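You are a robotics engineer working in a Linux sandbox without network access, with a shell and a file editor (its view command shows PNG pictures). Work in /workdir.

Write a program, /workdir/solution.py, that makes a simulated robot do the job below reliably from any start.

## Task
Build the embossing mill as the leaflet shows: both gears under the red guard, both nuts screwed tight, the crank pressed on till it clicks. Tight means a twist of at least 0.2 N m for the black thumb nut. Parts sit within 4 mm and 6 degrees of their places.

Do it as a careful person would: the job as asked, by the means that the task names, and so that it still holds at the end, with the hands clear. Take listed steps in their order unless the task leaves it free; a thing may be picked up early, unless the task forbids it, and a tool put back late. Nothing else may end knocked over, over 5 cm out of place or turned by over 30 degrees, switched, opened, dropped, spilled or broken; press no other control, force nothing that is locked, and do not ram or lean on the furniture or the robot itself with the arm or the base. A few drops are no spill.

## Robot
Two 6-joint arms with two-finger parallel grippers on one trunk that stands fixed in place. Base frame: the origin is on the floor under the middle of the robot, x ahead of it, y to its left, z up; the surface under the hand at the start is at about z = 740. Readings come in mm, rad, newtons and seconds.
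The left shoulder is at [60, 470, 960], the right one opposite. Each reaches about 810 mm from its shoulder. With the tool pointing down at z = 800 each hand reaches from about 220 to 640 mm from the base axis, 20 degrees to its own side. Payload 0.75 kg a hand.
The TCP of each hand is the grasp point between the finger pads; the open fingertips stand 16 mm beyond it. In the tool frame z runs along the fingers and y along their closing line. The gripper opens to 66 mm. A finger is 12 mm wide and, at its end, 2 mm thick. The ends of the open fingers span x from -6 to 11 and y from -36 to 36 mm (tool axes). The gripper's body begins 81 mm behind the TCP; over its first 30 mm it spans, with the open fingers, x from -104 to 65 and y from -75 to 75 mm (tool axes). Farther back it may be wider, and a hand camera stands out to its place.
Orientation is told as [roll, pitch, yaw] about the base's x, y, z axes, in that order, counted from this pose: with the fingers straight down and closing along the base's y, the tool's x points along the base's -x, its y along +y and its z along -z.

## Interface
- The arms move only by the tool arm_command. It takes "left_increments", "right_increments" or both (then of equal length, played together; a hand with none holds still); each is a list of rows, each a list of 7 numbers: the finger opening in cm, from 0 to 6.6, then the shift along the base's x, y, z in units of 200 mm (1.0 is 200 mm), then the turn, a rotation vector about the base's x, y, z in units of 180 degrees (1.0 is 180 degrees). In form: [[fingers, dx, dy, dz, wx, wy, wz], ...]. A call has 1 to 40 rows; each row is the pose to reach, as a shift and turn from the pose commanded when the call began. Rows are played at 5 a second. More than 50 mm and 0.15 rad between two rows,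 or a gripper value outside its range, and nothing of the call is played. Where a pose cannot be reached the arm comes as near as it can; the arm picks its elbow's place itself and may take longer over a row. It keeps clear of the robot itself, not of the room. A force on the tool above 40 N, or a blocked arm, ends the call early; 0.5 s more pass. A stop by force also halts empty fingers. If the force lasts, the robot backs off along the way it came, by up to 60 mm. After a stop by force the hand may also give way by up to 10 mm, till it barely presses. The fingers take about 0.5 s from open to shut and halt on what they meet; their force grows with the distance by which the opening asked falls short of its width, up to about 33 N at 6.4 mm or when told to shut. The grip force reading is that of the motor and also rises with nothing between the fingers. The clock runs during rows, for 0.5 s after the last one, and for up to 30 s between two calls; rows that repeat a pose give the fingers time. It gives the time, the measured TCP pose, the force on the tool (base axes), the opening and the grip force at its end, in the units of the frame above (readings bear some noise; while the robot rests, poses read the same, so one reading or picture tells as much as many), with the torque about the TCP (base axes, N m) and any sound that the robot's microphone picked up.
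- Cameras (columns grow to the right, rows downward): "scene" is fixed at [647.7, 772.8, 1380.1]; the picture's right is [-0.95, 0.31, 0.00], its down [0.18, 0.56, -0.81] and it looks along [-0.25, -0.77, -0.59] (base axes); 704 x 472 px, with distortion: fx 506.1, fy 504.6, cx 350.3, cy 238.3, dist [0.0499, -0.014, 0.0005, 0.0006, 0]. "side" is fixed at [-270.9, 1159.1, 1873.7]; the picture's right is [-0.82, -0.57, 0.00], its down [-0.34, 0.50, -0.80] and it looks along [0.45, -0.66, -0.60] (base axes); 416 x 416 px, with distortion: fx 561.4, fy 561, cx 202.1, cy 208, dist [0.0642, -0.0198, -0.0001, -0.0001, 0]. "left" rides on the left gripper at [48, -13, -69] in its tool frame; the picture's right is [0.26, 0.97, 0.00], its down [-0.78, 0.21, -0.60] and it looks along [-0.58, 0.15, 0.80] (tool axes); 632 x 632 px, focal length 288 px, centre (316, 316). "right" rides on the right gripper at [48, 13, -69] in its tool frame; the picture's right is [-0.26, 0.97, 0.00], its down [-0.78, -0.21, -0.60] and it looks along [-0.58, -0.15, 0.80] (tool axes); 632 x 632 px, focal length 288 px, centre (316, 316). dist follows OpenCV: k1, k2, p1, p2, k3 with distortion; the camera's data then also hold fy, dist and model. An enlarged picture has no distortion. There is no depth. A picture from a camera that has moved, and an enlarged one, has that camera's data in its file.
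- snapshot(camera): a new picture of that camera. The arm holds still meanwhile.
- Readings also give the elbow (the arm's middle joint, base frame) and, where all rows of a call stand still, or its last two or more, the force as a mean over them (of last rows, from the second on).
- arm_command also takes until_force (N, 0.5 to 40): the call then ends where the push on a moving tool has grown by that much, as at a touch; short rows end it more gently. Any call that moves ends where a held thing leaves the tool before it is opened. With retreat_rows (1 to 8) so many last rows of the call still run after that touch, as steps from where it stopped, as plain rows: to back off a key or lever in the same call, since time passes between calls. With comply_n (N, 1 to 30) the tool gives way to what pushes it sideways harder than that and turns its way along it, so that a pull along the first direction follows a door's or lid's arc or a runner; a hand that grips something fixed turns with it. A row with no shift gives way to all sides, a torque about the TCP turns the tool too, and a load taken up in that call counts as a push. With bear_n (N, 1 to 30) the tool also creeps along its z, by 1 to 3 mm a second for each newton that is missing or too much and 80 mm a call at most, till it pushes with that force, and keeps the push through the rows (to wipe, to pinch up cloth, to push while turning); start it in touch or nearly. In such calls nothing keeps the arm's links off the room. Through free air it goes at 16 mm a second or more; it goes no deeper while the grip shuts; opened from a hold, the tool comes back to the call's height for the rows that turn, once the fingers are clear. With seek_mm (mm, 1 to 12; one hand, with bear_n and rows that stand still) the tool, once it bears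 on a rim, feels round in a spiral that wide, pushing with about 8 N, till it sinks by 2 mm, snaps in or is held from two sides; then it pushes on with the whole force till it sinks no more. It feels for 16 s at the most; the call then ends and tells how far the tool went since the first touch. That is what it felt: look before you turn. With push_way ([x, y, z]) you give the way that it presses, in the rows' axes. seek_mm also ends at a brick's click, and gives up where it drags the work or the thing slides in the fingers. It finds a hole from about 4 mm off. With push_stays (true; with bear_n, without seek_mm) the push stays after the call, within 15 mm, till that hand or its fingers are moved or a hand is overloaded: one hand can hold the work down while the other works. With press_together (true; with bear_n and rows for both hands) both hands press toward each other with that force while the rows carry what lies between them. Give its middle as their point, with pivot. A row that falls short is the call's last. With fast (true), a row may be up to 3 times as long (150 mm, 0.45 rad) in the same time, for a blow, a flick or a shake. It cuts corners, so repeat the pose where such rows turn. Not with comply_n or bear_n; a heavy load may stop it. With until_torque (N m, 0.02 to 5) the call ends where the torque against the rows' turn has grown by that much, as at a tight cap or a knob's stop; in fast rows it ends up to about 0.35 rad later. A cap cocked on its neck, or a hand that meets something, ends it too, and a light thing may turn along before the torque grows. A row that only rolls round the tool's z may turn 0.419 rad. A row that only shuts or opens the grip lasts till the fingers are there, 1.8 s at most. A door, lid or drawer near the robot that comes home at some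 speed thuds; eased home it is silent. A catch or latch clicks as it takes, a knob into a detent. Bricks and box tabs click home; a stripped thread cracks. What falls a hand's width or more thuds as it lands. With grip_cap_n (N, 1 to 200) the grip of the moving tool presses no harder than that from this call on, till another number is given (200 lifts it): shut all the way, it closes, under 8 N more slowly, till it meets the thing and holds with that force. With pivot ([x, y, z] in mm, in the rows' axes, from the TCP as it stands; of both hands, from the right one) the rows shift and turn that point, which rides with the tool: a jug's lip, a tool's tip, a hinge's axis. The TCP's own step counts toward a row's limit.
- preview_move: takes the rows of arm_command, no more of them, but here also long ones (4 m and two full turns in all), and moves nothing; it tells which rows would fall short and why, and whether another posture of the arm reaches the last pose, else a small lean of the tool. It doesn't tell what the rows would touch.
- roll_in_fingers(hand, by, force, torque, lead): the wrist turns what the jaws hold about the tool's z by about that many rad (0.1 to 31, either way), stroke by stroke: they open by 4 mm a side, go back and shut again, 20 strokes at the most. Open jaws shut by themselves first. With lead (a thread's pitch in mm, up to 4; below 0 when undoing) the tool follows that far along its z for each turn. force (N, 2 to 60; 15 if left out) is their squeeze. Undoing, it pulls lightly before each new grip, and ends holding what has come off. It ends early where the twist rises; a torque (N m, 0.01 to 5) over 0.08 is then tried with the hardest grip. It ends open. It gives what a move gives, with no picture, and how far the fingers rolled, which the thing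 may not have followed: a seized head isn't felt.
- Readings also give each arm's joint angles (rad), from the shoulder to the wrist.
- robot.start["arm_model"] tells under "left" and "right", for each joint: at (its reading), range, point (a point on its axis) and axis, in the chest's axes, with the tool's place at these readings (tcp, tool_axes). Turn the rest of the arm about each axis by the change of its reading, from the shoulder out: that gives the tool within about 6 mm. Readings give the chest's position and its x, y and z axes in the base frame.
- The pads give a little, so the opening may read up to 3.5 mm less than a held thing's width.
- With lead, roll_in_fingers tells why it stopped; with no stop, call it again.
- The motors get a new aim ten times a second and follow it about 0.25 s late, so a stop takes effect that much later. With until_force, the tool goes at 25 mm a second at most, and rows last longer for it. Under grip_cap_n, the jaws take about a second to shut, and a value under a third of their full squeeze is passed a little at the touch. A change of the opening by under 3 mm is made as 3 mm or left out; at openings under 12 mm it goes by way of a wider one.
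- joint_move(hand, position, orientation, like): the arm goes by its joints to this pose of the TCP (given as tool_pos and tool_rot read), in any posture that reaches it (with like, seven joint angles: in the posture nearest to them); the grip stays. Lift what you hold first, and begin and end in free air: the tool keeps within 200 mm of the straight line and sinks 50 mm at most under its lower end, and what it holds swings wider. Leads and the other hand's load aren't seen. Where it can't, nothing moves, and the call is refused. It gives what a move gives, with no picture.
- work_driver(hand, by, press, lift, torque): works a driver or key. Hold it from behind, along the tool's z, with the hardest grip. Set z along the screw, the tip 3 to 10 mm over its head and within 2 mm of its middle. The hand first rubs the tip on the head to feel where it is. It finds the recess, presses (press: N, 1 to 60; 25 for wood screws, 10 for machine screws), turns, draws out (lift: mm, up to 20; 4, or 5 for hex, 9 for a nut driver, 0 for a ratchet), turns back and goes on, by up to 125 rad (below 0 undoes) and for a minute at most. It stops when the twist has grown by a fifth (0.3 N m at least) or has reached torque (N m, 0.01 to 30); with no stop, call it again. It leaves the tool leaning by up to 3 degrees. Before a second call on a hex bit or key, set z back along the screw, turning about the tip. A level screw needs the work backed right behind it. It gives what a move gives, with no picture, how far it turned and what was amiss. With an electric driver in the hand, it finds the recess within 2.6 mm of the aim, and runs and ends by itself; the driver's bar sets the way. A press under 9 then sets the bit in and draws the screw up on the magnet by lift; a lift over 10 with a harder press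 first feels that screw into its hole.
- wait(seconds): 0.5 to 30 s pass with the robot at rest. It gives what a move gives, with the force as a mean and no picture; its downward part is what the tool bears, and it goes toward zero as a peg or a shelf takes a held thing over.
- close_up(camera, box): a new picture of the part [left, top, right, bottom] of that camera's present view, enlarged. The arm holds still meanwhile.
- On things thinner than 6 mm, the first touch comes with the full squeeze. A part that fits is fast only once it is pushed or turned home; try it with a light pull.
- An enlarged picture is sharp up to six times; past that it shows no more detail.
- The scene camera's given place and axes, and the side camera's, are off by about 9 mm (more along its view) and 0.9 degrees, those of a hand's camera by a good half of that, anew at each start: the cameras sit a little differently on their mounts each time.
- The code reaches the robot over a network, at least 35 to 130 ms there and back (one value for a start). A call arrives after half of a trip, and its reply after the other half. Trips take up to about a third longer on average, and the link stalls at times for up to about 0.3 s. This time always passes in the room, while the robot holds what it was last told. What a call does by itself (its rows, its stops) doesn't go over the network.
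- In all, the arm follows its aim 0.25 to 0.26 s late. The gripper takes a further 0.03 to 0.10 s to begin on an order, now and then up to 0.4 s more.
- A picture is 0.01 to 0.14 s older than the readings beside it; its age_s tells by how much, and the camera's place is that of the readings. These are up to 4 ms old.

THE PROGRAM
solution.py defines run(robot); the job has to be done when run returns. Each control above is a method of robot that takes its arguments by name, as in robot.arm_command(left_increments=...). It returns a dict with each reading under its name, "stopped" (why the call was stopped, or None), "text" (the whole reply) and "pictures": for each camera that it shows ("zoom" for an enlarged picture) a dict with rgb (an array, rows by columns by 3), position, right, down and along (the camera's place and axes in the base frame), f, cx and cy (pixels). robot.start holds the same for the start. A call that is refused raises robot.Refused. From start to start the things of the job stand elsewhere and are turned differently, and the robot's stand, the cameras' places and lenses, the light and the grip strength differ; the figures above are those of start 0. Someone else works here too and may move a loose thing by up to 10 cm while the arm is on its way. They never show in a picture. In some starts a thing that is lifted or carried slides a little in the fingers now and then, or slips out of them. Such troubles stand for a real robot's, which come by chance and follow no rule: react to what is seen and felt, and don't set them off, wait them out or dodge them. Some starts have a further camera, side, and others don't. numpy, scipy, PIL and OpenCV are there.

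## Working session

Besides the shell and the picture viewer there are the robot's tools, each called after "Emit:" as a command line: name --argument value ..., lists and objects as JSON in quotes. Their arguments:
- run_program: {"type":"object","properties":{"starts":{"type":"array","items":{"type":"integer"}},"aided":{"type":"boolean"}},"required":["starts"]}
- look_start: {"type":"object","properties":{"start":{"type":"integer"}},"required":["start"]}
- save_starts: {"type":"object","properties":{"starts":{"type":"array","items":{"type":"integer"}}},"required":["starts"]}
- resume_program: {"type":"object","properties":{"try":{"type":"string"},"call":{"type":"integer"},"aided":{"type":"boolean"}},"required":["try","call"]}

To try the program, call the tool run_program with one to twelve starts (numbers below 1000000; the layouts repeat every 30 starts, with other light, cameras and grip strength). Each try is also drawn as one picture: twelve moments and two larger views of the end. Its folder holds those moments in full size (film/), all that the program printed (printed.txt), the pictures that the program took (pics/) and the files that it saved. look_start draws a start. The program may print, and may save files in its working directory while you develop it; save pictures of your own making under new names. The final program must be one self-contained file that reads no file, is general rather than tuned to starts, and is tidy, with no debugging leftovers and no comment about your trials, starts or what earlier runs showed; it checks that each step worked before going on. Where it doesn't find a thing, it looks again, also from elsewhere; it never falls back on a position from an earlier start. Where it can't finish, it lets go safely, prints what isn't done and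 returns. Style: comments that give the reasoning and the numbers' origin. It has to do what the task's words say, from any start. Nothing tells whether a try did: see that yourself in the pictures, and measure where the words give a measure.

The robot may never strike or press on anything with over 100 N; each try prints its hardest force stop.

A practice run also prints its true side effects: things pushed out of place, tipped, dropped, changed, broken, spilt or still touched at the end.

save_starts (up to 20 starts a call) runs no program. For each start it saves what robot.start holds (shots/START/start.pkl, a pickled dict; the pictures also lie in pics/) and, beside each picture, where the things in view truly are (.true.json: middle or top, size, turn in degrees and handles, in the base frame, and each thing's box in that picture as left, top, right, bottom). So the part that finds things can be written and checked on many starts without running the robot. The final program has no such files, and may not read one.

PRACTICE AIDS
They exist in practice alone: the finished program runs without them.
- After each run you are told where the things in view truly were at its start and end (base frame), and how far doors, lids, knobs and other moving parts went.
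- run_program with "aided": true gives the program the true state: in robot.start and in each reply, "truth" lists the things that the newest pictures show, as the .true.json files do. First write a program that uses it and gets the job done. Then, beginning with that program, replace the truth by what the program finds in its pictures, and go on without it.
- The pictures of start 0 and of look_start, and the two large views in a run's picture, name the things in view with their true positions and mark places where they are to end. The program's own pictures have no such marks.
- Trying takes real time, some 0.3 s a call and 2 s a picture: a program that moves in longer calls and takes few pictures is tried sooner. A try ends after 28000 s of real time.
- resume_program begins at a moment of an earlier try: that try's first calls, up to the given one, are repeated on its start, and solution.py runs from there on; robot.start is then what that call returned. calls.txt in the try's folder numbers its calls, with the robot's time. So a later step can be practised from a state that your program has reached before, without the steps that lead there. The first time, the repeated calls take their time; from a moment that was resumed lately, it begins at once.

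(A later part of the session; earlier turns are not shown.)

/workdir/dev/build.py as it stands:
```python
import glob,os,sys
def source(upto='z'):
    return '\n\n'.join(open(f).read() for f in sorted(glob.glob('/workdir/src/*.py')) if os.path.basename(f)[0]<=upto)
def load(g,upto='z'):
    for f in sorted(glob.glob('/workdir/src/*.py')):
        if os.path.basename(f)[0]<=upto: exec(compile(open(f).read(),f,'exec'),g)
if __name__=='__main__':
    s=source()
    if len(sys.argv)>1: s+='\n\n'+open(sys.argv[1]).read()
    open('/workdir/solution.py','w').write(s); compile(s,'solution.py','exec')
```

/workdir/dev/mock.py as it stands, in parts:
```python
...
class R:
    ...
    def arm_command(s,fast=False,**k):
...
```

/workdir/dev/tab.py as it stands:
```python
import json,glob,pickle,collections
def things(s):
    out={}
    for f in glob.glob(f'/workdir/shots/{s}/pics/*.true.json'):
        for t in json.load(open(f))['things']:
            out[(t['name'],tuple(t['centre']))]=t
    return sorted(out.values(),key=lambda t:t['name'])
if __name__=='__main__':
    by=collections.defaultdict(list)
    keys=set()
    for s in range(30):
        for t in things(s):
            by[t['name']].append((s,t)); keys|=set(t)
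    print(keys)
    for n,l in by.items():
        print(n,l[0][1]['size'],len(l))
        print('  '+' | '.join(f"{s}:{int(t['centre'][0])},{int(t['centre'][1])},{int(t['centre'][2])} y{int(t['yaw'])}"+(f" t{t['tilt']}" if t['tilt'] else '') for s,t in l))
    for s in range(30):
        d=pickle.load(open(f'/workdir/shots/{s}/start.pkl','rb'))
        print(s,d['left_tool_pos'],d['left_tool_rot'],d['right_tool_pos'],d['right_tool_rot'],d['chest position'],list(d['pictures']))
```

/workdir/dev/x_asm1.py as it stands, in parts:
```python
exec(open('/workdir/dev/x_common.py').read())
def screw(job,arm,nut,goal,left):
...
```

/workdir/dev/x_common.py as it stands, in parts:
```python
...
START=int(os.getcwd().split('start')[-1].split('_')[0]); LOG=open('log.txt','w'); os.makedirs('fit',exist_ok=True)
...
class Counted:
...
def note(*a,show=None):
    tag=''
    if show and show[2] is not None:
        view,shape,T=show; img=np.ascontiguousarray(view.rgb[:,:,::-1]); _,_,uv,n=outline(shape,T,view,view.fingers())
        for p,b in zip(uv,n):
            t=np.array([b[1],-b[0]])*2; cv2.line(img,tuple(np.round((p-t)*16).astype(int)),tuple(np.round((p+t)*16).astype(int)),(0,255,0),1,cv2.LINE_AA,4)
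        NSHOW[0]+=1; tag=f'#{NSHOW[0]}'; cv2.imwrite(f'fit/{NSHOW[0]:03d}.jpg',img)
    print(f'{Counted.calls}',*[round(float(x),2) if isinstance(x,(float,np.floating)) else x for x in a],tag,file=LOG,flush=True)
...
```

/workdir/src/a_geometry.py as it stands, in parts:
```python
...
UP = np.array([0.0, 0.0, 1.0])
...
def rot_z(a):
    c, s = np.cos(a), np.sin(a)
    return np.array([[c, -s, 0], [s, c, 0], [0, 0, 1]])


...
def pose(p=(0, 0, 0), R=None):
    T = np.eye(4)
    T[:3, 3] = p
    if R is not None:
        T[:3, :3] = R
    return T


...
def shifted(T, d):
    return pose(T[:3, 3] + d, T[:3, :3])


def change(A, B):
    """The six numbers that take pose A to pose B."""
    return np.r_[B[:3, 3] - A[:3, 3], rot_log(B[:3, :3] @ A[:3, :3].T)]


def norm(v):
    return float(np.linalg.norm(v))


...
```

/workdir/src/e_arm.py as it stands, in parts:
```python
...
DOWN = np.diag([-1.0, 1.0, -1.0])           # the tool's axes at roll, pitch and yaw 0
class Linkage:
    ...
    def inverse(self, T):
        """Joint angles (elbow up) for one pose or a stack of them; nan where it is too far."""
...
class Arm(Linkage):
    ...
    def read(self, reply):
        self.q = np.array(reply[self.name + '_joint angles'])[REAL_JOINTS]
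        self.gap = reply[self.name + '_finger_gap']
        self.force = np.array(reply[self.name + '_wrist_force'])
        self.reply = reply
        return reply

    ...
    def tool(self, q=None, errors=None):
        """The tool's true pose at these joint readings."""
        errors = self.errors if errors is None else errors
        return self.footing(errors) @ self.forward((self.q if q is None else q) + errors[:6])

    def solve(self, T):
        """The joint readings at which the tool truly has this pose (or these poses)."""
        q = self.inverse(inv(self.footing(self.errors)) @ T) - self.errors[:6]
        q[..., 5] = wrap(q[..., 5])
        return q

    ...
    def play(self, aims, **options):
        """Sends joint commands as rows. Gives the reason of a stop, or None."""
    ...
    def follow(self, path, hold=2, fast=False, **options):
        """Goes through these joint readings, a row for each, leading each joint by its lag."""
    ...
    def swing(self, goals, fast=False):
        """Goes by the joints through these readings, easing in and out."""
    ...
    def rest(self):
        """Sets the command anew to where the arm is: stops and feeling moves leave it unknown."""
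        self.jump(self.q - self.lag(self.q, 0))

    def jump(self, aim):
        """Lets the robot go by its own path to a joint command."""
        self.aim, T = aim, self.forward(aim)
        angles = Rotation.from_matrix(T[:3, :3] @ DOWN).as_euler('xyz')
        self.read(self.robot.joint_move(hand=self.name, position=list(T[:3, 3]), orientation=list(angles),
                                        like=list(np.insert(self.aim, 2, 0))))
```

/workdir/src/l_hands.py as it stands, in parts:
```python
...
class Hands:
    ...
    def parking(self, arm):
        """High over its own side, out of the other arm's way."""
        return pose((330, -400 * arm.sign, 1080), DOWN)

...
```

View /tmp/a.png

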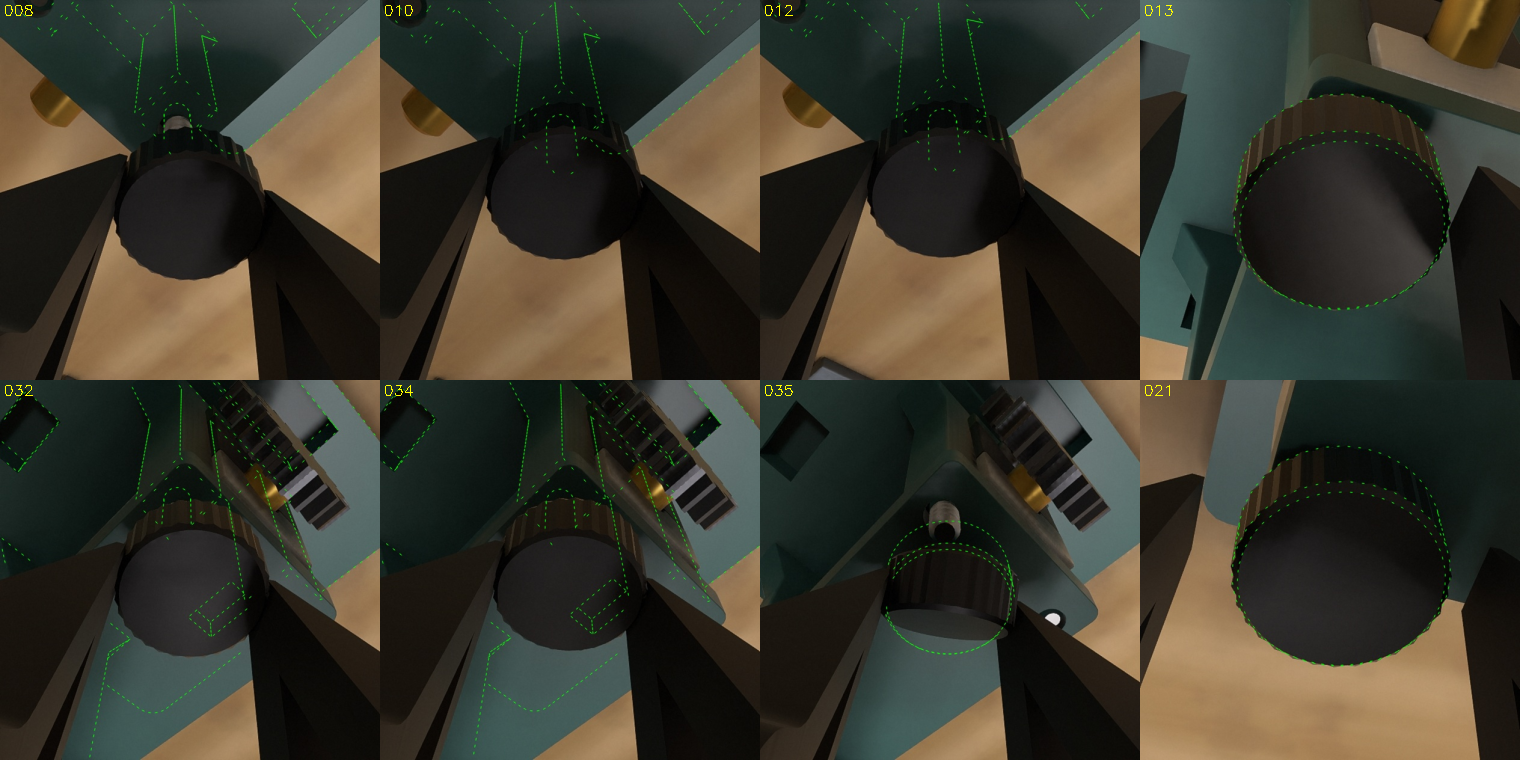

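```bash
cd /workdir; ls runs/009_start8 runs/011_start8 runs/011_start28 | head -30; python3 - <<'E'
import pickle,numpy as np
np.set_printoptions(suppress=True,linewidth=200,precision=1)
for r in ('011_start8','011_start28'):
    L=pickle.load(open(f'/workdir/runs/{r}/log.pkl','rb')); c=np.zeros(3); out=[]
    for l in L:
        c=c+l['d']; out.append(f"{np.array(l['d'])}{np.array(l['p'])-L[0]['p']-c+[0,0,-40]}")
    for k in range(0,len(out),4): print('  '.join(out[k:k+4]))
E
```

```text
runs/009_start8:
calls.txt
film
film.png
pics
printed.txt
solution.py

runs/011_start28:
calls.txt
film
film.png
log.pkl
pics
printed.txt
solution.py

runs/011_start8:
calls.txt
film
film.png
log.pkl
pics
printed.txt
solution.py
[  0   0 -40][0. 0. 0.]  [0 0 0][-0.1  0.2 -0.7]  [0 0 0][-0.2  0.3 -1. ]  [0 0 0][-0.3  0.3 -1.2]
[0 0 0][-0.5  0.  -1.6]  [ 0.   0.  -0.4][-0.6  0.  -1.5]  [ 0.   0.  -0.4][-0.6  0.  -1.3]  [ 0.   0.  -0.4][-0.7  0.3 -1.5]
[ 0.   0.  -0.4][-0.8  0.4 -1.4]  [ 0.   0.  -0.4][-0.7  0.6 -1.8]  [ 0.   0.  -0.4][-0.7  0.6 -1.6]  [ 0.   0.  -0.4][-0.7  0.4 -1.4]
[ 0.   0.  -0.4][-0.9  0.2 -1.3]  [ 0.   0.  -0.4][-0.9  0.2 -1.1]  [ 0.   0.  -0.4][-1.   0.2 -0.9]  [ 0.   0.  -0.4][-0.8  0.1 -0.8]
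[ 0.   0.  -0.4][-1.   0.3 -1. ]  [0.4 0.4 0. ][-1.5 -0.  -1.4]  [0.4 0.4 0. ][-2.2  0.1 -2.2]  [0.4 0.4 0. ][-2.6 -0.2 -2.4]
[0.4 0.4 0. ][-1.8  0.4 -3.4]  [0.4 0.4 0. ][-2.2  0.2 -3.7]  [0.4 0.4 0. ][-2.6 -0.1 -3.9]  [0.4 0.4 0. ][-2.6 -0.1 -4.1]
[0.4 0.4 0. ][-2.5  0.  -4.4]  [0.4 0.4 0. ][-2.4  0.1 -4.6]  [0.4 0.4 0. ][-2.2 -0.2 -4.7]  [0.4 0.4 0. ][-2.5 -0.4 -4.8]
[0.4 0.4 0. ][-2.6 -0.1 -4.8]  [0.4 0.4 0. ][-2.1 -0.1 -5.1]  [0.4 0.4 0. ][-2.5 -0.3 -5.3]  [0.4 0.4 0. ][-2.8  0.4 -6.4]
[0.4 0.4 0. ][-3.2  0.1 -6.5]  [-0.4 -0.4  0. ][-2.7  0.6 -6.6]  [-0.4 -0.4  0. ][-2.3  1.1 -6.7]  [-0.4 -0.4  0. ][-1.8  1.5 -6.8]
[-0.4 -0.4  0. ][-1.5  1.9 -6.8]  [-0.4 -0.4  0. ][-1.1  2.3 -6.8]  [-0.4 -0.4  0. ][-1.1  2.3 -6.8]  [-0.4 -0.4  0. ][-0.7  2.6 -6.8]
[-0.4 -0.4  0. ][-0.6  2.7 -6.8]  [-0.4 -0.4  0. ][-1.   2.7 -6.8]  [-0.4 -0.4  0. ][-0.7  3.  -6.8]  [-0.4 -0.4  0. ][-0.7  2.9 -6.8]
[-0.4 -0.4  0. ][-0.3  3.2 -6.8]  [-0.4 -0.4  0. ][-0.4  3.2 -6.8]  [-0.4 -0.4  0. ][-0.7  3.3 -7. ]  [-0.4 -0.4  0. ][-1.   3.  -6.8]
[-0.4 -0.4  0. ][-0.6  3.3 -6.8]  [ 0  0 30][ -1.7   4.3 -20.9]  [  0   0 -30][-0.8  2.1 -3.9]  [ 0  0 30][ -1.4   3.1 -19.7]
[  0   0 -30][ 0.1  0.7 -1.9]  [ 0  0 30][ -2.2   3.7 -20.5]  [  0   0 -30][-0.5  1.4 -3.1]  [ 0  0 30][ -1.9   3.1 -19.4]
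[  0   0 -30][-0.4  0.8 -2.1]  [ 0  0 30][ -1.7   2.8 -19.3]  [  0   0 -30][-1.1  1.4 -3.6]  [ 0  0 30][ -2.1   2.8 -19.8]
[  0   0 -30][-0.4  0.2 -1.7]
[  0   0 -40][0. 0. 0.]  [ 0.5 -0.5  0. ][-0.8  0.6 -0.8]  [ 0.5 -0.5  0. ][-1.4  1.1 -1.1]  [ 0.5 -0.5  0. ][-2.1  1.8 -1.6]
[ 0.5 -0.5  0. ][-2.7  2.2 -2.8]  [ 0.5 -0.5  0. ][-3.2  2.9 -4.6]  [ 0.5 -0.5  0. ][-2.8  2.  -5. ]  [ 0.5 -0.5  0. ][-3.2  2.4 -4.9]
[ 0.5 -0.5  0. ][-2.6  1.3 -4.6]  [ 0.5 -0.5  0. ][-3.   1.6 -4.5]  [ 0.5 -0.5  0. ][-2.9  1.6 -4.8]  [ 0.5 -0.5  0. ][-2.9  1.1 -5.2]
[ 0.5 -0.5  0. ][-3.3  1.4 -5.4]  [ 0.5 -0.5  0. ][-2.9  0.8 -4.5]  [ 0.5 -0.5  0. ][-3.   0.8 -4.8]  [ 0.5 -0.5  0. ][-2.7  0.  -5.6]
[ 0.5 -0.5  0. ][-3.   0.3 -5.3]  [-0.7  0.7  0. ][-2.3 -0.3 -5.6]  [-0.7  0.7  0. ][-2.7  0.7 -8.4]  [-0.7  0.7  0. ][ -2.7   0.9 -10.8]
[-0.7  0.7  0. ][ -2.4   0.8 -12.8]  [-0.7  0.7  0. ][ -2.5   0.8 -14.4]  [-0.7  0.7  0. ][ -2.4   1.4 -16.9]  [-0.7  0.7  0. ][ -2.4   1.6 -18.4]
[-0.7  0.7  0. ][ -2.7   2.2 -20.9]  [-0.7  0.7  0. ][ -2.5   2.3 -22.3]  [-0.7  0.7  0. ][ -2.9   2.6 -24.5]  [-0.7  0.7  0. ][ -2.9   2.3 -24.6]
[-0.7  0.7  0. ][ -2.7   2.3 -24.4]  [-0.7  0.7  0. ][ -3.    2.8 -24.1]  [-0.7  0.7  0. ][ -2.3   2.1 -24. ]  [-0.7  0.7  0. ][ -2.4   2.5 -23.7]
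[-0.7  0.7  0. ][ -2.9   3.2 -23.3]  [-0.7  0.7  0. ][ -2.3   2.6 -23.2]  [-0.7  0.7  0. ][ -2.1   2.5 -23.7]  [-0.7  0.7  0. ][ -2.2   2.8 -22.9]
[-0.7  0.7  0. ][ -2.7   2.7 -22.8]  [-0.7  0.7  0. ][ -2.7   2.9 -22.8]  [-0.7  0.7  0. ][ -2.7   3.4 -22.3]  [-0.7  0.7  0. ][ -2.7   3.3 -22.3]
[-0.7  0.7  0. ][ -2.2   3.2 -23. ]  [-0.7  0.7  0. ][ -2.2   3.  -22.3]  [-0.7  0.7  0. ][ -2.6   3.5 -21.5]  [-0.7  0.7  0. ][ -2.7   3.3 -22. ]
[-0.7  0.7  0. ][ -2.7   2.4 -21.4]  [-0.7  0.7  0. ][ -2.6   2.6 -21.8]  [-0.7  0.7  0. ][ -2.6   2.6 -22.2]  [ 0  0 30][ -2.9   2.9 -27.6]
[  0   0 -30][ -2.3   0.9 -10.9]  [ 0  0 30][ -4.3   3.3 -26.8]  [  0   0 -30][-2.   0.4 -7.9]  [ 0  0 30][ -3.3   2.1 -24.2]
[  0   0 -30][-2.7  1.1 -8.2]  [ 0  0 30][ -3.4   1.8 -23. ]  [  0   0 -30][-1.7 -0.5 -4.8]  [ 0  0 30][ -3.2   1.6 -21.9]
[  0   0 -30][-1.8 -0.4 -5.4]  [ 0  0 30][ -4.6   3.3 -25.5]  [  0   0 -30][-2.2 -0.1 -6.3]
```

```bash
cd /workdir; cat > dev/x_noise.py <<'E'
exec(open('/workdir/dev/x_common.py').read())
def run(robot):
    robot=Counted(robot); job=Hands(robot); a=job.arms[0]; b=job.arms[1]; b.jump(b.inverse(job.parking(b))); a.jump(a.inverse(job.parking(a)))
    T=pose((330,0,940),rot_z(-1.)@DOWN); a.swing([a.solve(shifted(T,UP*20))]); out=[]
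    def P(*ds): return a.solve(np.array([shifted(T,np.array(d,float)) for d in ds]))
    q0=P((0,0,0))[0]
    def rec(tag): out.append((tag,change(T,a.tool()),(a.q-q0)*1000,(a.q-a.aim)*1000)); note(tag,out[-1][1][:3],out[-1][2],out[-1][3])
    zs=lambda *z:[(0,0,k) for k in z]
    if START==1:
        for k in range(12): a.follow(P(*zs(10,12,9,6,4,2,0))); rec('follow')
        for k in range(6): a.play([a.aim]*2); rec('zero')
        for k in range(6): a.jump(a.aim); rec('jump')
        for k in range(10): a.follow(P(*zs(10,20))); a.follow(P(*zs(15,10,6,4,2,0))); rec('two')
    if START==2:
        lag=a.lag(q0,0)
        for k in range(12): a.play(list(P(*zs(20,35,35,25,15,10,6,3,0,0,0))-lag)); rec('raw')
        for k in range(12): a.play(list(P((6,3,20),(6,3,35),(6,3,35),(4,2,25),(2,1,15),*zs(10,6,3,0,0,0))-lag)); rec('rawside')
        for k in range(12): a.play(list(P(*zs(-k-1))-lag)); rec('step1')
        for k in range(6): a.play(list(P(*zs(-12-3*k-1.5,-12-3*k-3))-lag)); rec('step3')
    if START==3:
        for k in range(12): a.follow(P((5,2.5,8),(5,2.5,12),(3,1.5,9),(1.5,.7,6),*zs(4,2,0))); rec('followside')
        for k in range(8):
            a.follow(P(*zs(10,12,9,6,4,2,0))); rec('before')
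            a.read(robot.arm_command(left_increments=[[6.6,0,0,0,0,0,0]]*3,bear_n=2,push_way=[0,0,-1])); rec('bear'); a.rest(); a.follow(P(*zs(0,20)))
    pickle.dump(out,open('out.pkl','wb'))
E
python3 dev/build.py dev/x_noise.py
```

```text
(no output)
```

Emit:
run_program --starts '[1,2,3]'

```text
start 1: the program ran to its end; ended at 91 s after 47 calls; force stops 0; side effects: none; picture: runs/019_start1/film.png
truly, at the start (base frame, mm): mill base middle [568.0, -47.0, 798.0], turned -86.0 degrees; bronze bearing middle [434.0, 168.0, 755.0], turned -135.0 degrees; bronze bearing middle [548.0, 150.0, 755.0], turned 116.0 degrees; black spacer bearing middle [302.0, 96.0, 755.0], turned -96.0 degrees; black spacer bearing middle [499.0, 265.0, 763.0], turned 175.0 degrees; white top bearing middle [433.0, 247.0, 757.0], turned 86.0 degrees; white top bearing middle [546.0, 248.0, 757.0], turned -37.0 degrees; plain steel roller middle [456.0, -300.0, 769.0], turned -179.0 degrees; engraved brass roller middle [523.0, -308.0, 769.0], turned -179.0 degrees; top plate middle [610.0, -287.0, 760.0], turned -89.0 degrees; feed table middle [642.0, 354.0, 778.0], turned 139.0 degrees; feed table middle [530.0, 335.0, 778.0], turned 159.0 degrees; gear guard middle [601.0, 112.0, 797.0], turned 16.0 degrees; black thumb nut middle [310.0, 157.0, 747.0], turned 180.0 degrees; black thumb nut middle [601.0, 288.0, 755.0], turned 169.0 degrees; crank middle [612.0, -418.0, 758.0], turned 1.0 degrees
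truly, at the end (base frame, mm): mill base middle [568.0, -47.0, 798.0], turned -86.0 degrees; bronze bearing middle [434.0, 168.0, 755.0], turned -135.0 degrees; bronze bearing middle [548.0, 150.0, 755.0], turned 116.0 degrees; black spacer bearing middle [302.0, 96.0, 755.0], turned -96.0 degrees; black spacer bearing middle [499.0, 265.0, 763.0], turned 175.0 degrees; white top bearing middle [433.0, 247.0, 757.0], turned 86.0 degrees; white top bearing middle [546.0, 248.0, 757.0], turned -37.0 degrees; plain steel roller middle [456.0, -300.0, 769.0], turned -179.0 degrees; engraved brass roller middle [523.0, -308.0, 769.0], turned -179.0 degrees; top plate middle [610.0, -287.0, 760.0], turned -89.0 degrees; feed table middle [642.0, 354.0, 778.0], turned 139.0 degrees; feed table middle [530.0, 335.0, 778.0], turned 159.0 degrees; gear guard middle [601.0, 112.0, 797.0], turned 16.0 degrees; black thumb nut middle [310.0, 157.0, 747.0], turned 180.0 degrees; black thumb nut middle [601.0, 288.0, 755.0], turned 169.0 degrees; crank middle [612.0, -418.0, 758.0], turned 1.0 degrees

start 2: the program ran to its end; ended at 88 s after 45 calls; force stops 0; side effects: none; picture: runs/019_start2/film.png
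truly, at the start (base frame, mm): mill base middle [487.0, -25.0, 798.0], turned 91.0 degrees; bronze bearing middle [352.0, 161.0, 752.0], turned -32.0 degrees; bronze bearing middle [532.0, 269.0, 755.0], turned 164.0 degrees; black spacer bearing middle [427.0, 228.0, 763.0], turned 135.0 degrees; black spacer bearing middle [522.0, 331.0, 763.0], turned -166.0 degrees; white top bearing middle [293.0, 258.0, 749.0], turned -139.0 degrees; white top bearing middle [535.0, 405.0, 754.0], turned -179.0 degrees; plain steel roller middle [409.0, -282.0, 769.0], turned -179.0 degrees; engraved brass roller middle [476.0, -289.0, 769.0], turned -179.0 degrees; top plate middle [563.0, -268.0, 760.0], turned -89.0 degrees; feed table middle [664.0, 358.0, 755.0], turned 97.0 degrees; feed table middle [466.0, 162.0, 778.0], turned -171.0 degrees; gear guard middle [609.0, 141.0, 797.0], turned -102.0 degrees; black thumb nut middle [352.0, 265.0, 751.0], turned -91.0 degrees; black thumb nut middle [544.0, 167.0, 755.0], turned -148.0 degrees; crank middle [565.0, -399.0, 758.0], turned 1.0 degrees
truly, at the end (base frame, mm): mill base middle [487.0, -25.0, 798.0], turned 91.0 degrees; bronze bearing middle [352.0, 161.0, 752.0], turned -32.0 degrees; bronze bearing middle [532.0, 269.0, 755.0], turned 164.0 degrees; black spacer bearing middle [427.0, 228.0, 763.0], turned 135.0 degrees; black spacer bearing middle [522.0, 331.0, 763.0], turned -166.0 degrees; white top bearing middle [293.0, 258.0, 749.0], turned -139.0 degrees; white top bearing middle [535.0, 405.0, 754.0], turned -179.0 degrees; plain steel roller middle [409.0, -282.0, 769.0], turned -179.0 degrees; engraved brass roller middle [476.0, -289.0, 769.0], turned -179.0 degrees; top plate middle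 [563.0, -268.0, 760.0], turned -89.0 degrees; feed table middle [664.0, 358.0, 755.0], turned 97.0 degrees; feed table middle [466.0, 162.0, 778.0], turned -171.0 degrees; gear guard middle [609.0, 141.0, 797.0], turned -102.0 degrees; black thumb nut middle [352.0, 265.0, 751.0], turned -91.0 degrees; black thumb nut middle [544.0, 167.0, 755.0], turned -148.0 degrees; crank middle [565.0, -399.0, 758.0], turned 1.0 degrees

start 3: the program ran to its end; ended at 90 s after 47 calls; force stops 0; side effects: none; picture: runs/019_start3/film.png
truly, at the start (base frame, mm): mill base middle [451.0, 14.0, 798.0], turned 40.0 degrees; bronze bearing middle [391.0, 155.0, 747.0], turned -15.0 degrees; bronze bearing middle [589.0, 246.0, 755.0], turned -50.0 degrees; black spacer bearing middle [252.0, 144.0, 755.0], turned 31.0 degrees; black spacer bearing middle [547.0, 238.0, 763.0], turned 3.0 degrees; white top bearing middle [485.0, 271.0, 757.0], turned 8.0 degrees; white top bearing middle [548.0, 315.0, 757.0], turned 59.0 degrees; plain steel roller middle [432.0, -261.0, 769.0], turned 173.0 degrees; engraved brass roller middle [497.0, -279.0, 769.0], turned 173.0 degrees; top plate middle [587.0, -271.0, 760.0], turned -97.0 degrees; feed table middle [642.0, 360.0, 778.0], turned -87.0 degrees; feed table middle [679.0, 273.0, 778.0], turned -110.0 degrees; gear guard middle [665.0, 80.0, 749.0], turned -143.0 degrees; black thumb nut middle [302.0, 167.0, 747.0], turned 120.0 degrees; black thumb nut middle [537.0, 398.0, 755.0], turned -44.0 degrees; crank middle [569.0, -401.0, 758.0], turned -7.0 degrees
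truly, at the end (base frame, mm): mill base middle [451.0, 14.0, 798.0], turned 40.0 degrees; bronze bearing middle [391.0, 155.0, 747.0], turned -15.0 degrees; bronze bearing middle [589.0, 246.0, 755.0], turned -50.0 degrees; black spacer bearing middle [252.0, 144.0, 755.0], turned 31.0 degrees; black spacer bearing middle [547.0, 238.0, 763.0], turned 3.0 degrees; white top bearing middle [485.0, 271.0, 757.0], turned 8.0 degrees; white top bearing middle [548.0, 315.0, 757.0], turned 59.0 degrees; plain steel roller middle [432.0, -261.0, 769.0], turned 173.0 degrees; engraved brass roller middle [497.0, -279.0, 769.0], turned 173.0 degrees; top plate middle [587.0, -271.0, 760.0], turned -97.0 degrees; feed table middle [642.0, 360.0, 778.0], turned -87.0 degrees; feed table middle [679.0, 273.0, 778.0], turned -110.0 degrees; gear guard middle [665.0, 80.0, 749.0], turned -143.0 degrees; black thumb nut middle [302.0, 167.0, 747.0], turned 120.0 degrees; black thumb nut middle [537.0, 398.0, 755.0], turned -44.0 degrees; crank middle [569.0, -401.0, 758.0], turned -7.0 degrees
```

```bash
cd /workdir; python3 - <<'E'
import pickle,numpy as np
np.set_printoptions(suppress=True,linewidth=250,precision=1)
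for s in (1,2,3):
    L=pickle.load(open(f'/workdir/runs/019_start{s}/out.pkl','rb'))
    for tag in dict.fromkeys(l[0] for l in L):
        X=np.array([l[1][:3] for l in L if l[0]==tag]); Q=np.array([l[2] for l in L if l[0]==tag])
        # radial / tangential
        r=np.array([270,-470.]); r/=np.linalg.norm(r); t=np.array([-r[1],r[0]])
        print(tag,'sd q',Q.std(0)); print('  rad',X[:,:2]@r,'\n  tan',X[:,:2]@t,'\n  z  ',X[:,2])
E
```

```text
follow sd q [1.  5.  7.  1.4 4.1 2.4]
  rad [-0.3 -0.9 -0.3 -1.5  0.2  1.  -0.3  0.9  0.1 -1.2  0.4 -0.5] 
  tan [ 0.6  0.2  0.2  0.2  0.2  0.6 -1.3  1.9 -0.9  0.2  0.2 -0.2] 
  z   [ 2.8 -2.8  5.9 -3.1 -0.1  1.6  2.7 -1.1  2.7 -1.1  0.5  2.9]
zero sd q [0.  0.  0.4 0.  0.  0. ]
  rad [-0.5 -0.3 -0.3 -0.3 -0.3 -0.3] 
  tan [-0.2 -0.2 -0.2 -0.2 -0.2 -0.2] 
  z   [2.9 3.2 3.2 3.2 3.2 3.2]
jump sd q [0. 0. 1. 0. 0. 0.]
  rad [-0.3 -0.3 -0.3  0.1  0.1  0.1] 
  tan [-0.2 -0.2 -0.2 -0.2 -0.2 -0.2] 
  z   [3.2 3.2 3.2 3.8 3.8 3.8]
two sd q [0.6 4.5 5.5 0.6 4.1 0.6]
  rad [-0.4 -0.5 -0.2 -0.4 -0.  -0.5 -1.1 -0.9  0.1  0.7] 
  tan [ 0.2  0.2 -0.5  0.2  0.2  0.2  0.2  0.2  0.2  0.2] 
  z   [ 1.2 -2.6 -0.1 -0.  -1.  -2.8  1.7 -3.2  4.3  5.2]
raw sd q [0.7 0.5 4.8 0.6 2.6 0. ]
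  rad [-0.2  1.1  0.7  0.3 -0.4  0.   0.4 -0.1  1.1  0.1 -0.4  1.1] 
  tan [ 0.2  0.6 -0.5 -0.5 -0.5 -0.5 -0.5 -0.5 -0.5 -0.5 -0.5 -0.5] 
  z   [1.5 5.4 3.6 3.6 1.5 2.7 3.3 3.6 5.9 3.2 1.7 5.9]
rawside sd q [0.9 0.  4.2 0.  2.2 0.6]
  rad [-0.4  0.7 -0.4  0.7  1.1  0.   0.3  0.1  0.7  0.5  0.3  1.1] 
  tan [0.6 0.6 1.7 0.6 0.6 0.6 0.6 1.7 0.6 1.7 0.6 0.6] 
  z   [2.  4.1 2.  4.7 5.9 2.6 4.1 3.8 4.7 3.2 4.1 5.9]
step1 sd q [ 0.   0.   9.9  0.  11.3  0. ]
  rad [ 0.7  0.2  0.  -0.5 -0.5 -0.1  0.1  0.5  1.3  0.9  1.1  0.8] 
  tan [0.6 0.6 0.6 0.6 0.6 0.6 0.6 0.6 0.6 0.6 0.6 0.6] 
  z   [ 4.1  2.   1.7 -2.2 -2.5 -2.5 -3.7 -3.7 -3.7 -4.3 -4.3 -6.4]
step3 sd q [ 0.   0.  14.4  0.  15.5  0. ]
  rad [ 0.6  0.9 -0.3  0.1  0.3  0.7] 
  tan [0.6 0.6 0.6 0.6 0.6 0.6] 
  z   [ -8.8 -11.5 -16.3 -16.6 -19.2 -21.3]
followside sd q [0.9 3.4 5.8 1.1 4.4 2.2]
  rad [-1.   0.2 -0.5 -0.9 -0.3 -0.5  0.3  0.1 -0.7  1.1 -0.2  0.5] 
  tan [-0.9  0.2 -0.9 -0.9 -0.9 -0.9 -1.3 -1.  -1.8  0.2 -1.3 -0.9] 
  z   [ 6.5  2.6 -2.5  2.9  3.7  3.4  4.2  5.   1.7  3.2  2.   3.9]
before sd q [1.2 6.1 3.7 1.  3.6 0.9]
  rad [-0.3 -1.3  0.4  0.2  0.9 -0.7  0.3 -0.1] 
  tan [ 0.9 -0.9 -0.2 -1.3 -0.2  0.2  0.2 -0.2] 
  z   [ 3.2  2.9  0.6  7.7 -2.3  3.2  4.3 -1.6]
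bear sd q [1.2 5.9 5.3 1.  5.  0.9]
  rad [ 1.  -0.1  0.8  0.7  0.8  0.3  1.   0.4] 
  tan [ 0.9 -0.9 -0.2 -1.3  0.2  0.2  0.2 -0.2] 
  z   [ 2.   1.1 -0.9  3.8 -4.2  1.7  0.1 -4.3]
```

```bash
cd /workdir; python3 - <<'E'
s=open('dev/x_noise.py').read()
i=s.index("    if START==1"); j=s.index("    pickle.dump")
s=s[:i]+'''    lag=a.lag(q0,0)
    for k in range(10): a.jump(P((6,3,35))[0]-lag); a.jump(q0-lag); rec('jumpside')
    for k in range(12): a.jump(P(*zs(-k-1))[0]-lag); rec('jstep1')
    for k in range(12): a.jump(P((-.4*k,-.2*k,-12))[0]-lag); rec('jstept')
    for k in range(6): a.play(list(P((6,3,20),(6,3,35),(6,3,35),(4,2,25),(2,1,15),*zs(10,6,3,0,0,0))-lag),until_force=30); rec('until')
'''+s[j:]
open('dev/x_noise.py','w').write(s)
E
python3 dev/build.py dev/x_noise.py
cat > dev/nz.py <<'E'
import pickle,numpy as np,sys
np.set_printoptions(suppress=True,linewidth=250,precision=1)
for f in sys.argv[1:]:
    L=pickle.load(open(f+'/out.pkl','rb'))
    for tag in dict.fromkeys(l[0] for l in L):
        X=np.array([l[1][:3] for l in L if l[0]==tag]); Q=np.array([l[2] for l in L if l[0]==tag])
        r=np.array([270,-470.]); r/=np.linalg.norm(r); t=np.array([-r[1],r[0]])
        print(tag,'sd q',Q.std(0)); print('  rad',X[:,:2]@r,'\n  tan',X[:,:2]@t,'\n  z  ',X[:,2])
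E
```

```text
(no output)
```

Emit:
run_program --starts '[1]'

```text
start 1: the program ran to its end; ended at 72 s after 53 calls; force stops 0; side effects: none; picture: runs/020_start1/film.png
truly, at the start (base frame, mm): mill base middle [568.0, -47.0, 798.0], turned -86.0 degrees; bronze bearing middle [434.0, 168.0, 755.0], turned -135.0 degrees; bronze bearing middle [548.0, 150.0, 755.0], turned 116.0 degrees; black spacer bearing middle [302.0, 96.0, 755.0], turned -96.0 degrees; black spacer bearing middle [499.0, 265.0, 763.0], turned 175.0 degrees; white top bearing middle [433.0, 247.0, 757.0], turned 86.0 degrees; white top bearing middle [546.0, 248.0, 757.0], turned -37.0 degrees; plain steel roller middle [456.0, -300.0, 769.0], turned -179.0 degrees; engraved brass roller middle [523.0, -308.0, 769.0], turned -179.0 degrees; top plate middle [610.0, -287.0, 760.0], turned -89.0 degrees; feed table middle [642.0, 354.0, 778.0], turned 139.0 degrees; feed table middle [530.0, 335.0, 778.0], turned 159.0 degrees; gear guard middle [601.0, 112.0, 797.0], turned 16.0 degrees; black thumb nut middle [310.0, 157.0, 747.0], turned 180.0 degrees; black thumb nut middle [601.0, 288.0, 755.0], turned 169.0 degrees; crank middle [612.0, -418.0, 758.0], turned 1.0 degrees
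truly, at the end (base frame, mm): mill base middle [568.0, -47.0, 798.0], turned -86.0 degrees; bronze bearing middle [434.0, 168.0, 755.0], turned -135.0 degrees; bronze bearing middle [548.0, 150.0, 755.0], turned 116.0 degrees; black spacer bearing middle [302.0, 96.0, 755.0], turned -96.0 degrees; black spacer bearing middle [499.0, 265.0, 763.0], turned 175.0 degrees; white top bearing middle [433.0, 247.0, 757.0], turned 86.0 degrees; white top bearing middle [546.0, 248.0, 757.0], turned -37.0 degrees; plain steel roller middle [456.0, -300.0, 769.0], turned -179.0 degrees; engraved brass roller middle [523.0, -308.0, 769.0], turned -179.0 degrees; top plate middle [610.0, -287.0, 760.0], turned -89.0 degrees; feed table middle [642.0, 354.0, 778.0], turned 139.0 degrees; feed table middle [530.0, 335.0, 778.0], turned 159.0 degrees; gear guard middle [601.0, 112.0, 797.0], turned 16.0 degrees; black thumb nut middle [310.0, 157.0, 747.0], turned 180.0 degrees; black thumb nut middle [601.0, 288.0, 755.0], turned 169.0 degrees; crank middle [612.0, -418.0, 758.0], turned 1.0 degrees
```

```bash
cd /workdir; python3 dev/nz.py runs/020_start1; head -12 runs/020_start1/calls.txt | cut -c1-150
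```

```text
jumpside sd q [0.6 2.2 3.2 0.3 2.3 0.5]
  rad [ 0.1  0.6 -0.2  0.7  0.5  0.7  0.3  0.8  0.6  0.1] 
  tan [1.9 1.7 1.7 1.7 1.7 1.7 1.7 2.8 1.7 1.7] 
  z   [-9.4 -7.3 -7.7 -5.6 -6.5 -4.5 -6.  -2.8 -4.3 -4.9]
jstep1 sd q [ 0.9  0.8  9.1  0.  10.5  0. ]
  rad [ 0.1 -0.1  0.3  0.6  0.6  0.2  0.8  0.9  0.9  0.3  0.4  0.8] 
  tan [1.7 1.7 1.7 1.7 1.7 1.7 1.7 1.7 1.7 0.6 0.6 0.6] 
  z   [ -6.4  -7.1  -7.7  -8.   -8.6  -9.8  -9.8 -10.7 -11.3 -14.  -12.9 -13.2]
jstept sd q [2.  1.  3.  0.  1.8 3.4]
  rad [ 0.4  0.4  0.1  0.1  0.1 -0.3 -0.1 -0.1 -0.1 -0.6 -0.6 -0.6] 
  tan [ 0.6  0.6  0.6  0.6  0.6  0.6 -1.  -1.  -1.  -1.  -2.1 -2.1] 
  z   [-13.8 -13.8 -15.3 -15.3 -15.3 -14.8 -14.8 -14.8 -14.8 -15.4 -15.4 -15.4]
until sd q [0.7 1.7 4.2 0.9 2.7 0.7]
  rad [0.3 1.3 1.4 0.2 1.  1.5] 
  tan [1.7 1.7 1.7 0.6 1.3 1.3] 
  z   [-2.7  0.   1.1 -0.1  3.1  0.4]
1 1.5 s joint_move
2 3.2 s joint_move
3 7.2 s arm_command
4 8.1 s joint_move
5 9.1 s joint_move
6 10.0 s joint_move
7 11.0 s joint_move
8 11.9 s joint_move
9 12.9 s joint_move
10 13.8 s joint_move
11 14.8 s joint_move
12 15.7 s joint_move
```

```bash
cd /workdir; grep -h "step1\|step3\| raw " runs/019_start2/log.txt | cut -c1-140; grep -h "follow " runs/019_start1/log.txt | cut -c1-140 | head -12
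```

```text
4 raw [0.1 0.3 1.5] [-0.4 -0.7 -3.7  0.0  4.8 -0.4] [-0.4 28.3  2.3  0.0  4.8 -0.4] 
5 raw [ 1.0 -0.6  5.4] [ -0.4  -0.7 -16.7  -2.0  11.8  -0.4] [ -0.4  28.3 -10.7  -2.0  11.8  -0.4] 
6 raw [-0.1 -0.8  3.6] [  1.6  -0.7 -10.7  -2.0   7.8  -0.4] [ 1.6 28.3 -4.7 -2.0  7.8 -0.4] 
7 raw [-0.3 -0.5  3.6] [  1.6  -0.7 -10.7  -2.0   9.8  -0.4] [ 1.6 28.3 -4.7 -2.0  9.8 -0.4] 
8 raw [-0.6  0.1  1.5] [ 1.6 -0.7 -3.7 -2.0  5.8 -0.4] [ 1.6 28.3  2.3 -2.0  5.8 -0.4] 
9 raw [-0.4 -0.3  2.7] [ 1.6 -0.7 -7.7 -2.0  7.8 -0.4] [ 1.6 28.3 -1.7 -2.0  7.8 -0.4] 
10 raw [-0.2 -0.6  3.3] [ 1.6 -0.7 -9.7 -2.0  7.8 -0.4] [ 1.6 28.3 -3.7 -2.0  7.8 -0.4] 
11 raw [-0.5 -0.1  3.6] [  1.6  -0.7 -10.7  -2.0  11.8  -0.4] [ 1.6 28.3 -4.7 -2.0 11.8 -0.4] 
12 raw [ 0.1 -1.2  5.9] [  1.6  -1.7 -16.7  -2.0  11.8  -0.4] [  1.6  27.3 -10.7  -2.0  11.8  -0.4] 
13 raw [-0.4 -0.3  3.2] [ 1.6 -1.7 -7.7 -2.0  7.8 -0.4] [ 1.6 27.3 -1.7 -2.0  7.8 -0.4] 
14 raw [-0.6  0.1  1.7] [ 1.6 -1.7 -2.7 -2.0  4.8 -0.4] [ 1.6 27.3  3.3 -2.0  4.8 -0.4] 
15 raw [ 0.1 -1.2  5.9] [  1.6  -1.7 -16.7  -2.0  11.8  -0.4] [  1.6  27.3 -10.7  -2.0  11.8  -0.4] 
28 step1 [ 0.8 -0.3  4.1] [ -0.4  -1.7 -10.7  -2.0   7.8  -2.4] [-0.4 27.2 -7.8 -2.0 11.0 -2.4] 
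29 step1 [0.6 0.1 2.0] [-0.4 -1.7 -3.7 -2.0  2.8 -2.4] [-0.4 27.0 -3.8 -2.0  9.2 -2.4] 
30 step1 [0.5 0.3 1.7] [-0.4 -1.7 -2.7 -2.0  2.8 -2.4] [-0.4 26.8 -5.9 -2.0 12.4 -2.4] 
31 step1 [ 0.3  0.7 -2.2] [-0.4 -1.7 10.3 -2.0 -8.2 -2.4] [-0.4 26.7  4.1 -2.0  4.6 -2.4] 
32 step1 [ 0.3  0.7 -2.5] [-0.4 -1.7 11.3 -2.0 -9.2 -2.4] [-0.4 26.5  2.1 -2.0  6.8 -2.4] 
33 step1 [ 0.5  0.4 -2.5] [ -0.4  -1.7  11.3  -2.0 -11.2  -2.4] [-0.4 26.3 -0.8 -2.0  8.0 -2.4] 
34 step1 [ 0.6  0.2 -3.7] [ -0.4  -1.7  15.3  -2.0 -16.2  -2.4] [-0.4 26.0  0.2 -2.0  6.1 -2.4] 
35 step1 [ 0.8 -0.1 -3.7] [ -0.4  -1.7  15.3  -2.0 -18.2  -2.4] [-0.4 25.8 -2.7 -2.0  7.3 -2.4] 
36 step1 [ 1.2 -0.8 -3.7] [ -0.4  -1.7  15.3  -2.0 -22.2  -2.4] [-0.4 25.5 -5.5 -2.0  6.4 -2.4] 
37 step1 [ 0.9 -0.4 -4.3] [ -0.4  -1.7  17.3  -2.0 -22.2  -2.4] [-0.4 25.3 -6.4 -2.0  9.5 -2.4] 
38 step1 [ 1.0 -0.6 -4.3] [ -0.4  -1.7  17.3  -2.0 -23.2  -2.4] [-0.4 25.0 -9.2 -2.0 11.6 -2.4] 
39 step1 [ 0.9 -0.4 -6.4] [ -0.4  -1.7  24.3  -2.0 -29.2  -2.4] [-0.4 24.7 -5.0 -2.0  8.7 -2.4] 
40 step3 [ 0.8 -0.3 -8.8] [ -0.4  -1.7  32.3  -2.0 -37.2  -2.4] [-0.4 23.7 -5.3 -2.0  9.9 -2.4] 
41 step3 [  1.0  -0.5 -11.5] [ -0.4  -1.7  41.3  -2.0 -48.2  -2.4] [-0.4 22.6 -4.3 -2.0  8.1 -2.4] 
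42 step3 [  0.4   0.5 -16.3] [ -0.4  -1.7  57.3  -2.0 -60.2  -2.4] [-0.4 21.4  3.9 -2.0  5.1 -2.4] 
43 step3 [  0.6   0.2 -16.6] [ -0.4  -1.7  58.3  -2.0 -63.2  -2.4] [-0.4 20.0 -2.7 -2.0 11.0 -2.4] 
44 step3 [  0.7   0.0 -19.2] [ -0.4  -1.7  67.3  -2.0 -74.2  -2.4] [-0.4 18.6 -1.1 -2.0  8.9 -2.4] 
45 step3 [  0.9  -0.3 -21.3] [ -0.4  -1.7  74.3  -2.0 -84.2  -2.4] [-0.4 17.0 -1.3 -2.0  7.7 -2.4] 
4 follow [0.4 0.6 2.8] [-0.4 -8.7  6.3 -2.0 -4.2  2.6] [-0.4 20.3 12.3 -2.0 -4.2  2.6] 
5 follow [-0.3  0.9 -2.8] [-0.4  3.3  3.3  0.0  0.8 -5.4] [-0.4 32.3  9.3  0.0  0.8 -5.4] 
6 follow [0.0 0.3 5.9] [-0.4 -7.7 -5.7  0.0  7.8  1.6] [-0.4 21.3  0.3  0.0  7.8  1.6] 
7 follow [-0.6  1.4 -3.1] [-0.4 -1.7 13.3  0.0 -6.2 -0.4] [-0.4 27.3 19.3  0.0 -6.2 -0.4] 
8 follow [ 0.2 -0.0 -0.1] [-0.4  3.3 -5.7  0.0  4.8 -0.4] [-0.4 32.3  0.3  0.0  4.8 -0.4] 
9 follow [ 1.0 -0.6  1.6] [-0.4  1.3 -7.7 -2.0  2.8 -0.4] [-0.4 30.3 -1.7 -2.0  2.8 -0.4] 
10 follow [-1.3 -0.4  2.7] [ 1.6 -5.7  1.3  2.0  0.8 -0.4] [ 1.6 23.3  7.3  2.0  0.8 -0.4] 
11 follow [ 2.1  0.2 -1.1] [-2.4  6.3 -7.7 -3.0  2.8 -4.4] [-2.4 35.3 -1.7 -3.0  2.8 -4.4] 
12 follow [-0.7 -0.5  2.7] [ 1.6 -5.7  1.3  0.0 -1.2 -0.4] [ 1.6 23.3  7.3  0.0 -1.2 -0.4] 
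13 follow [-0.4  1.2 -1.1] [-0.4 -3.7 10.3  0.0 -4.2  1.6] [-0.4 25.3 16.3  0.0 -4.2  1.6] 
14 follow [ 0.4 -0.2  0.5] [-0.4  3.3 -7.7  0.0  5.8 -4.4] [-0.4 32.3 -1.7  0.0  5.8 -4.4] 
15 follow [-0.4  0.3  2.9] [-0.4 -7.7  4.3  2.0 -1.2 -0.4] [-0.4 21.3 10.3  2.0 -1.2 -0.4] 
```

```bash
cd /workdir; python3 - <<'E'
s=open('dev/x_noise.py').read()
i=s.index("    lag=a.lag(q0,0)"); j=s.index("    pickle.dump")
s=s[:i]+'''    lag=a.lag(q0,0)
    for tag,d,n,m in(('.9',.9,1,12),('1.5',1.5,1,10),('.45x2',.9,2,10),('.3x10',3,10,8),('2.5',2.5,1,8)):
        a.play(list(P(*zs(20,35,35,25,15,10,6,3,0,0,0))-lag))
        for k in range(m):
            a.read(robot.arm_command(left_increments=[[6.6,0,0,-d*(i+1)/n/200,0,0,0] for i in range(n)])); a.aim=P((0,0,-d*(k+1)))[0]-lag; rec(tag); out[-1][1][2]+=d*(k+1)
'''+s[j:]
open('dev/x_noise.py','w').write(s)
E
python3 dev/build.py dev/x_noise.py
```

```text
(no output)
```

Emit:
run_program --starts '[1]'

```text
start 1: the program ran to its end; ended at 77 s after 56 calls; force stops 0; side effects: none; picture: runs/021_start1/film.png
truly, at the start (base frame, mm): mill base middle [568.0, -47.0, 798.0], turned -86.0 degrees; bronze bearing middle [434.0, 168.0, 755.0], turned -135.0 degrees; bronze bearing middle [548.0, 150.0, 755.0], turned 116.0 degrees; black spacer bearing middle [302.0, 96.0, 755.0], turned -96.0 degrees; black spacer bearing middle [499.0, 265.0, 763.0], turned 175.0 degrees; white top bearing middle [433.0, 247.0, 757.0], turned 86.0 degrees; white top bearing middle [546.0, 248.0, 757.0], turned -37.0 degrees; plain steel roller middle [456.0, -300.0, 769.0], turned -179.0 degrees; engraved brass roller middle [523.0, -308.0, 769.0], turned -179.0 degrees; top plate middle [610.0, -287.0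, 760.0], turned -89.0 degrees; feed table middle [642.0, 354.0, 778.0], turned 139.0 degrees; feed table middle [530.0, 335.0, 778.0], turned 159.0 degrees; gear guard middle [601.0, 112.0, 797.0], turned 16.0 degrees; black thumb nut middle [310.0, 157.0, 747.0], turned 180.0 degrees; black thumb nut middle [601.0, 288.0, 755.0], turned 169.0 degrees; crank middle [612.0, -418.0, 758.0], turned 1.0 degrees
truly, at the end (base frame, mm): mill base middle [568.0, -47.0, 798.0], turned -86.0 degrees; bronze bearing middle [434.0, 168.0, 755.0], turned -135.0 degrees; bronze bearing middle [548.0, 150.0, 755.0], turned 116.0 degrees; black spacer bearing middle [302.0, 96.0, 755.0], turned -96.0 degrees; black spacer bearing middle [499.0, 265.0, 763.0], turned 175.0 degrees; white top bearing middle [433.0, 247.0, 757.0], turned 86.0 degrees; white top bearing middle [546.0, 248.0, 757.0], turned -37.0 degrees; plain steel roller middle [456.0, -300.0, 769.0], turned -179.0 degrees; engraved brass roller middle [523.0, -308.0, 769.0], turned -179.0 degrees; top plate middle [610.0, -287.0, 760.0], turned -89.0 degrees; feed table middle [642.0, 354.0, 778.0], turned 139.0 degrees; feed table middle [530.0, 335.0, 778.0], turned 159.0 degrees; gear guard middle [601.0, 112.0, 797.0], turned 16.0 degrees; black thumb nut middle [310.0, 157.0, 747.0], turned 180.0 degrees; black thumb nut middle [601.0, 288.0, 755.0], turned 169.0 degrees; crank middle [612.0, -418.0, 758.0], turned 1.0 degrees
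```

```bash
cd /workdir; python3 dev/nz.py runs/021_start1
```

```text
.9 sd q [ 1.   1.7 10.3  0.   9.9  0. ]
  rad [ 0.5 -0.8 -0.6 -0.9 -1.1 -0.7 -0.  -0.6 -0.4 -1.  -0.9 -0.9] 
  tan [ 0.8  0.8  0.8  0.8  0.8  0.8  0.8 -0.3 -0.3 -0.3 -0.3 -0.3] 
  z   [-10.  -10.7 -10.1 -11.   -9.3  -8.4  -7.2  -8.4  -8.4  -9.6  -7.6  -7.3]
1.5 sd q [ 0.9  0.9 14.7  0.5 14.4  0. ]
  rad [ 0.  -0.8 -0.4  0.3  0.9 -0.3 -0.6 -0.7 -0.6 -1.3] 
  tan [ 0.8  0.8  0.8 -0.3 -0.3 -0.5  0.6  0.6  0.6  0.6] 
  z   [-6.5 -7.2 -5.7 -5.1 -4.2 -6.3 -6.  -5.1 -6.  -5.2]
.45x2 sd q [0.9 0.8 7.4 0.  8.7 0.9]
  rad [-1.4 -1.4 -0.8 -1.5 -0.9 -1.1 -1.  -0.8 -1.2 -0.4] 
  tan [ 0.6  0.6  0.6  0.6  0.6  0.6  0.6 -0.5 -0.5 -0.5] 
  z   [-4.4 -3.  -2.4 -3.3 -2.7 -2.4 -3.  -1.6 -1.9 -1. ]
.3x10 sd q [ 0.   0.9 22.6  0.  22.7  0. ]
  rad [-1.  -1.3 -1.1 -1.7 -2.7 -2.3 -2.6 -1.4] 
  tan [-0.5 -0.5 -0.5 -0.5 -0.5 -0.5 -0.5 -0.5] 
  z   [-1.7 -1.7  0.6  1.5 -3.3 -0.3 -0.9  2.1]
2.5 sd q [ 0.   0.  22.5  0.  21.3  0. ]
  rad [-1.  -1.1 -2.1 -2.3 -2.1 -2.  -3.2 -3.2] 
  tan [-0.5 -0.5 -0.5 -0.5 -0.5 -0.5 -0.5 -0.5] 
  z   [ 1.7  1.5 -0.8 -1.3 -0.9  0.4 -1.6 -1.7]
```

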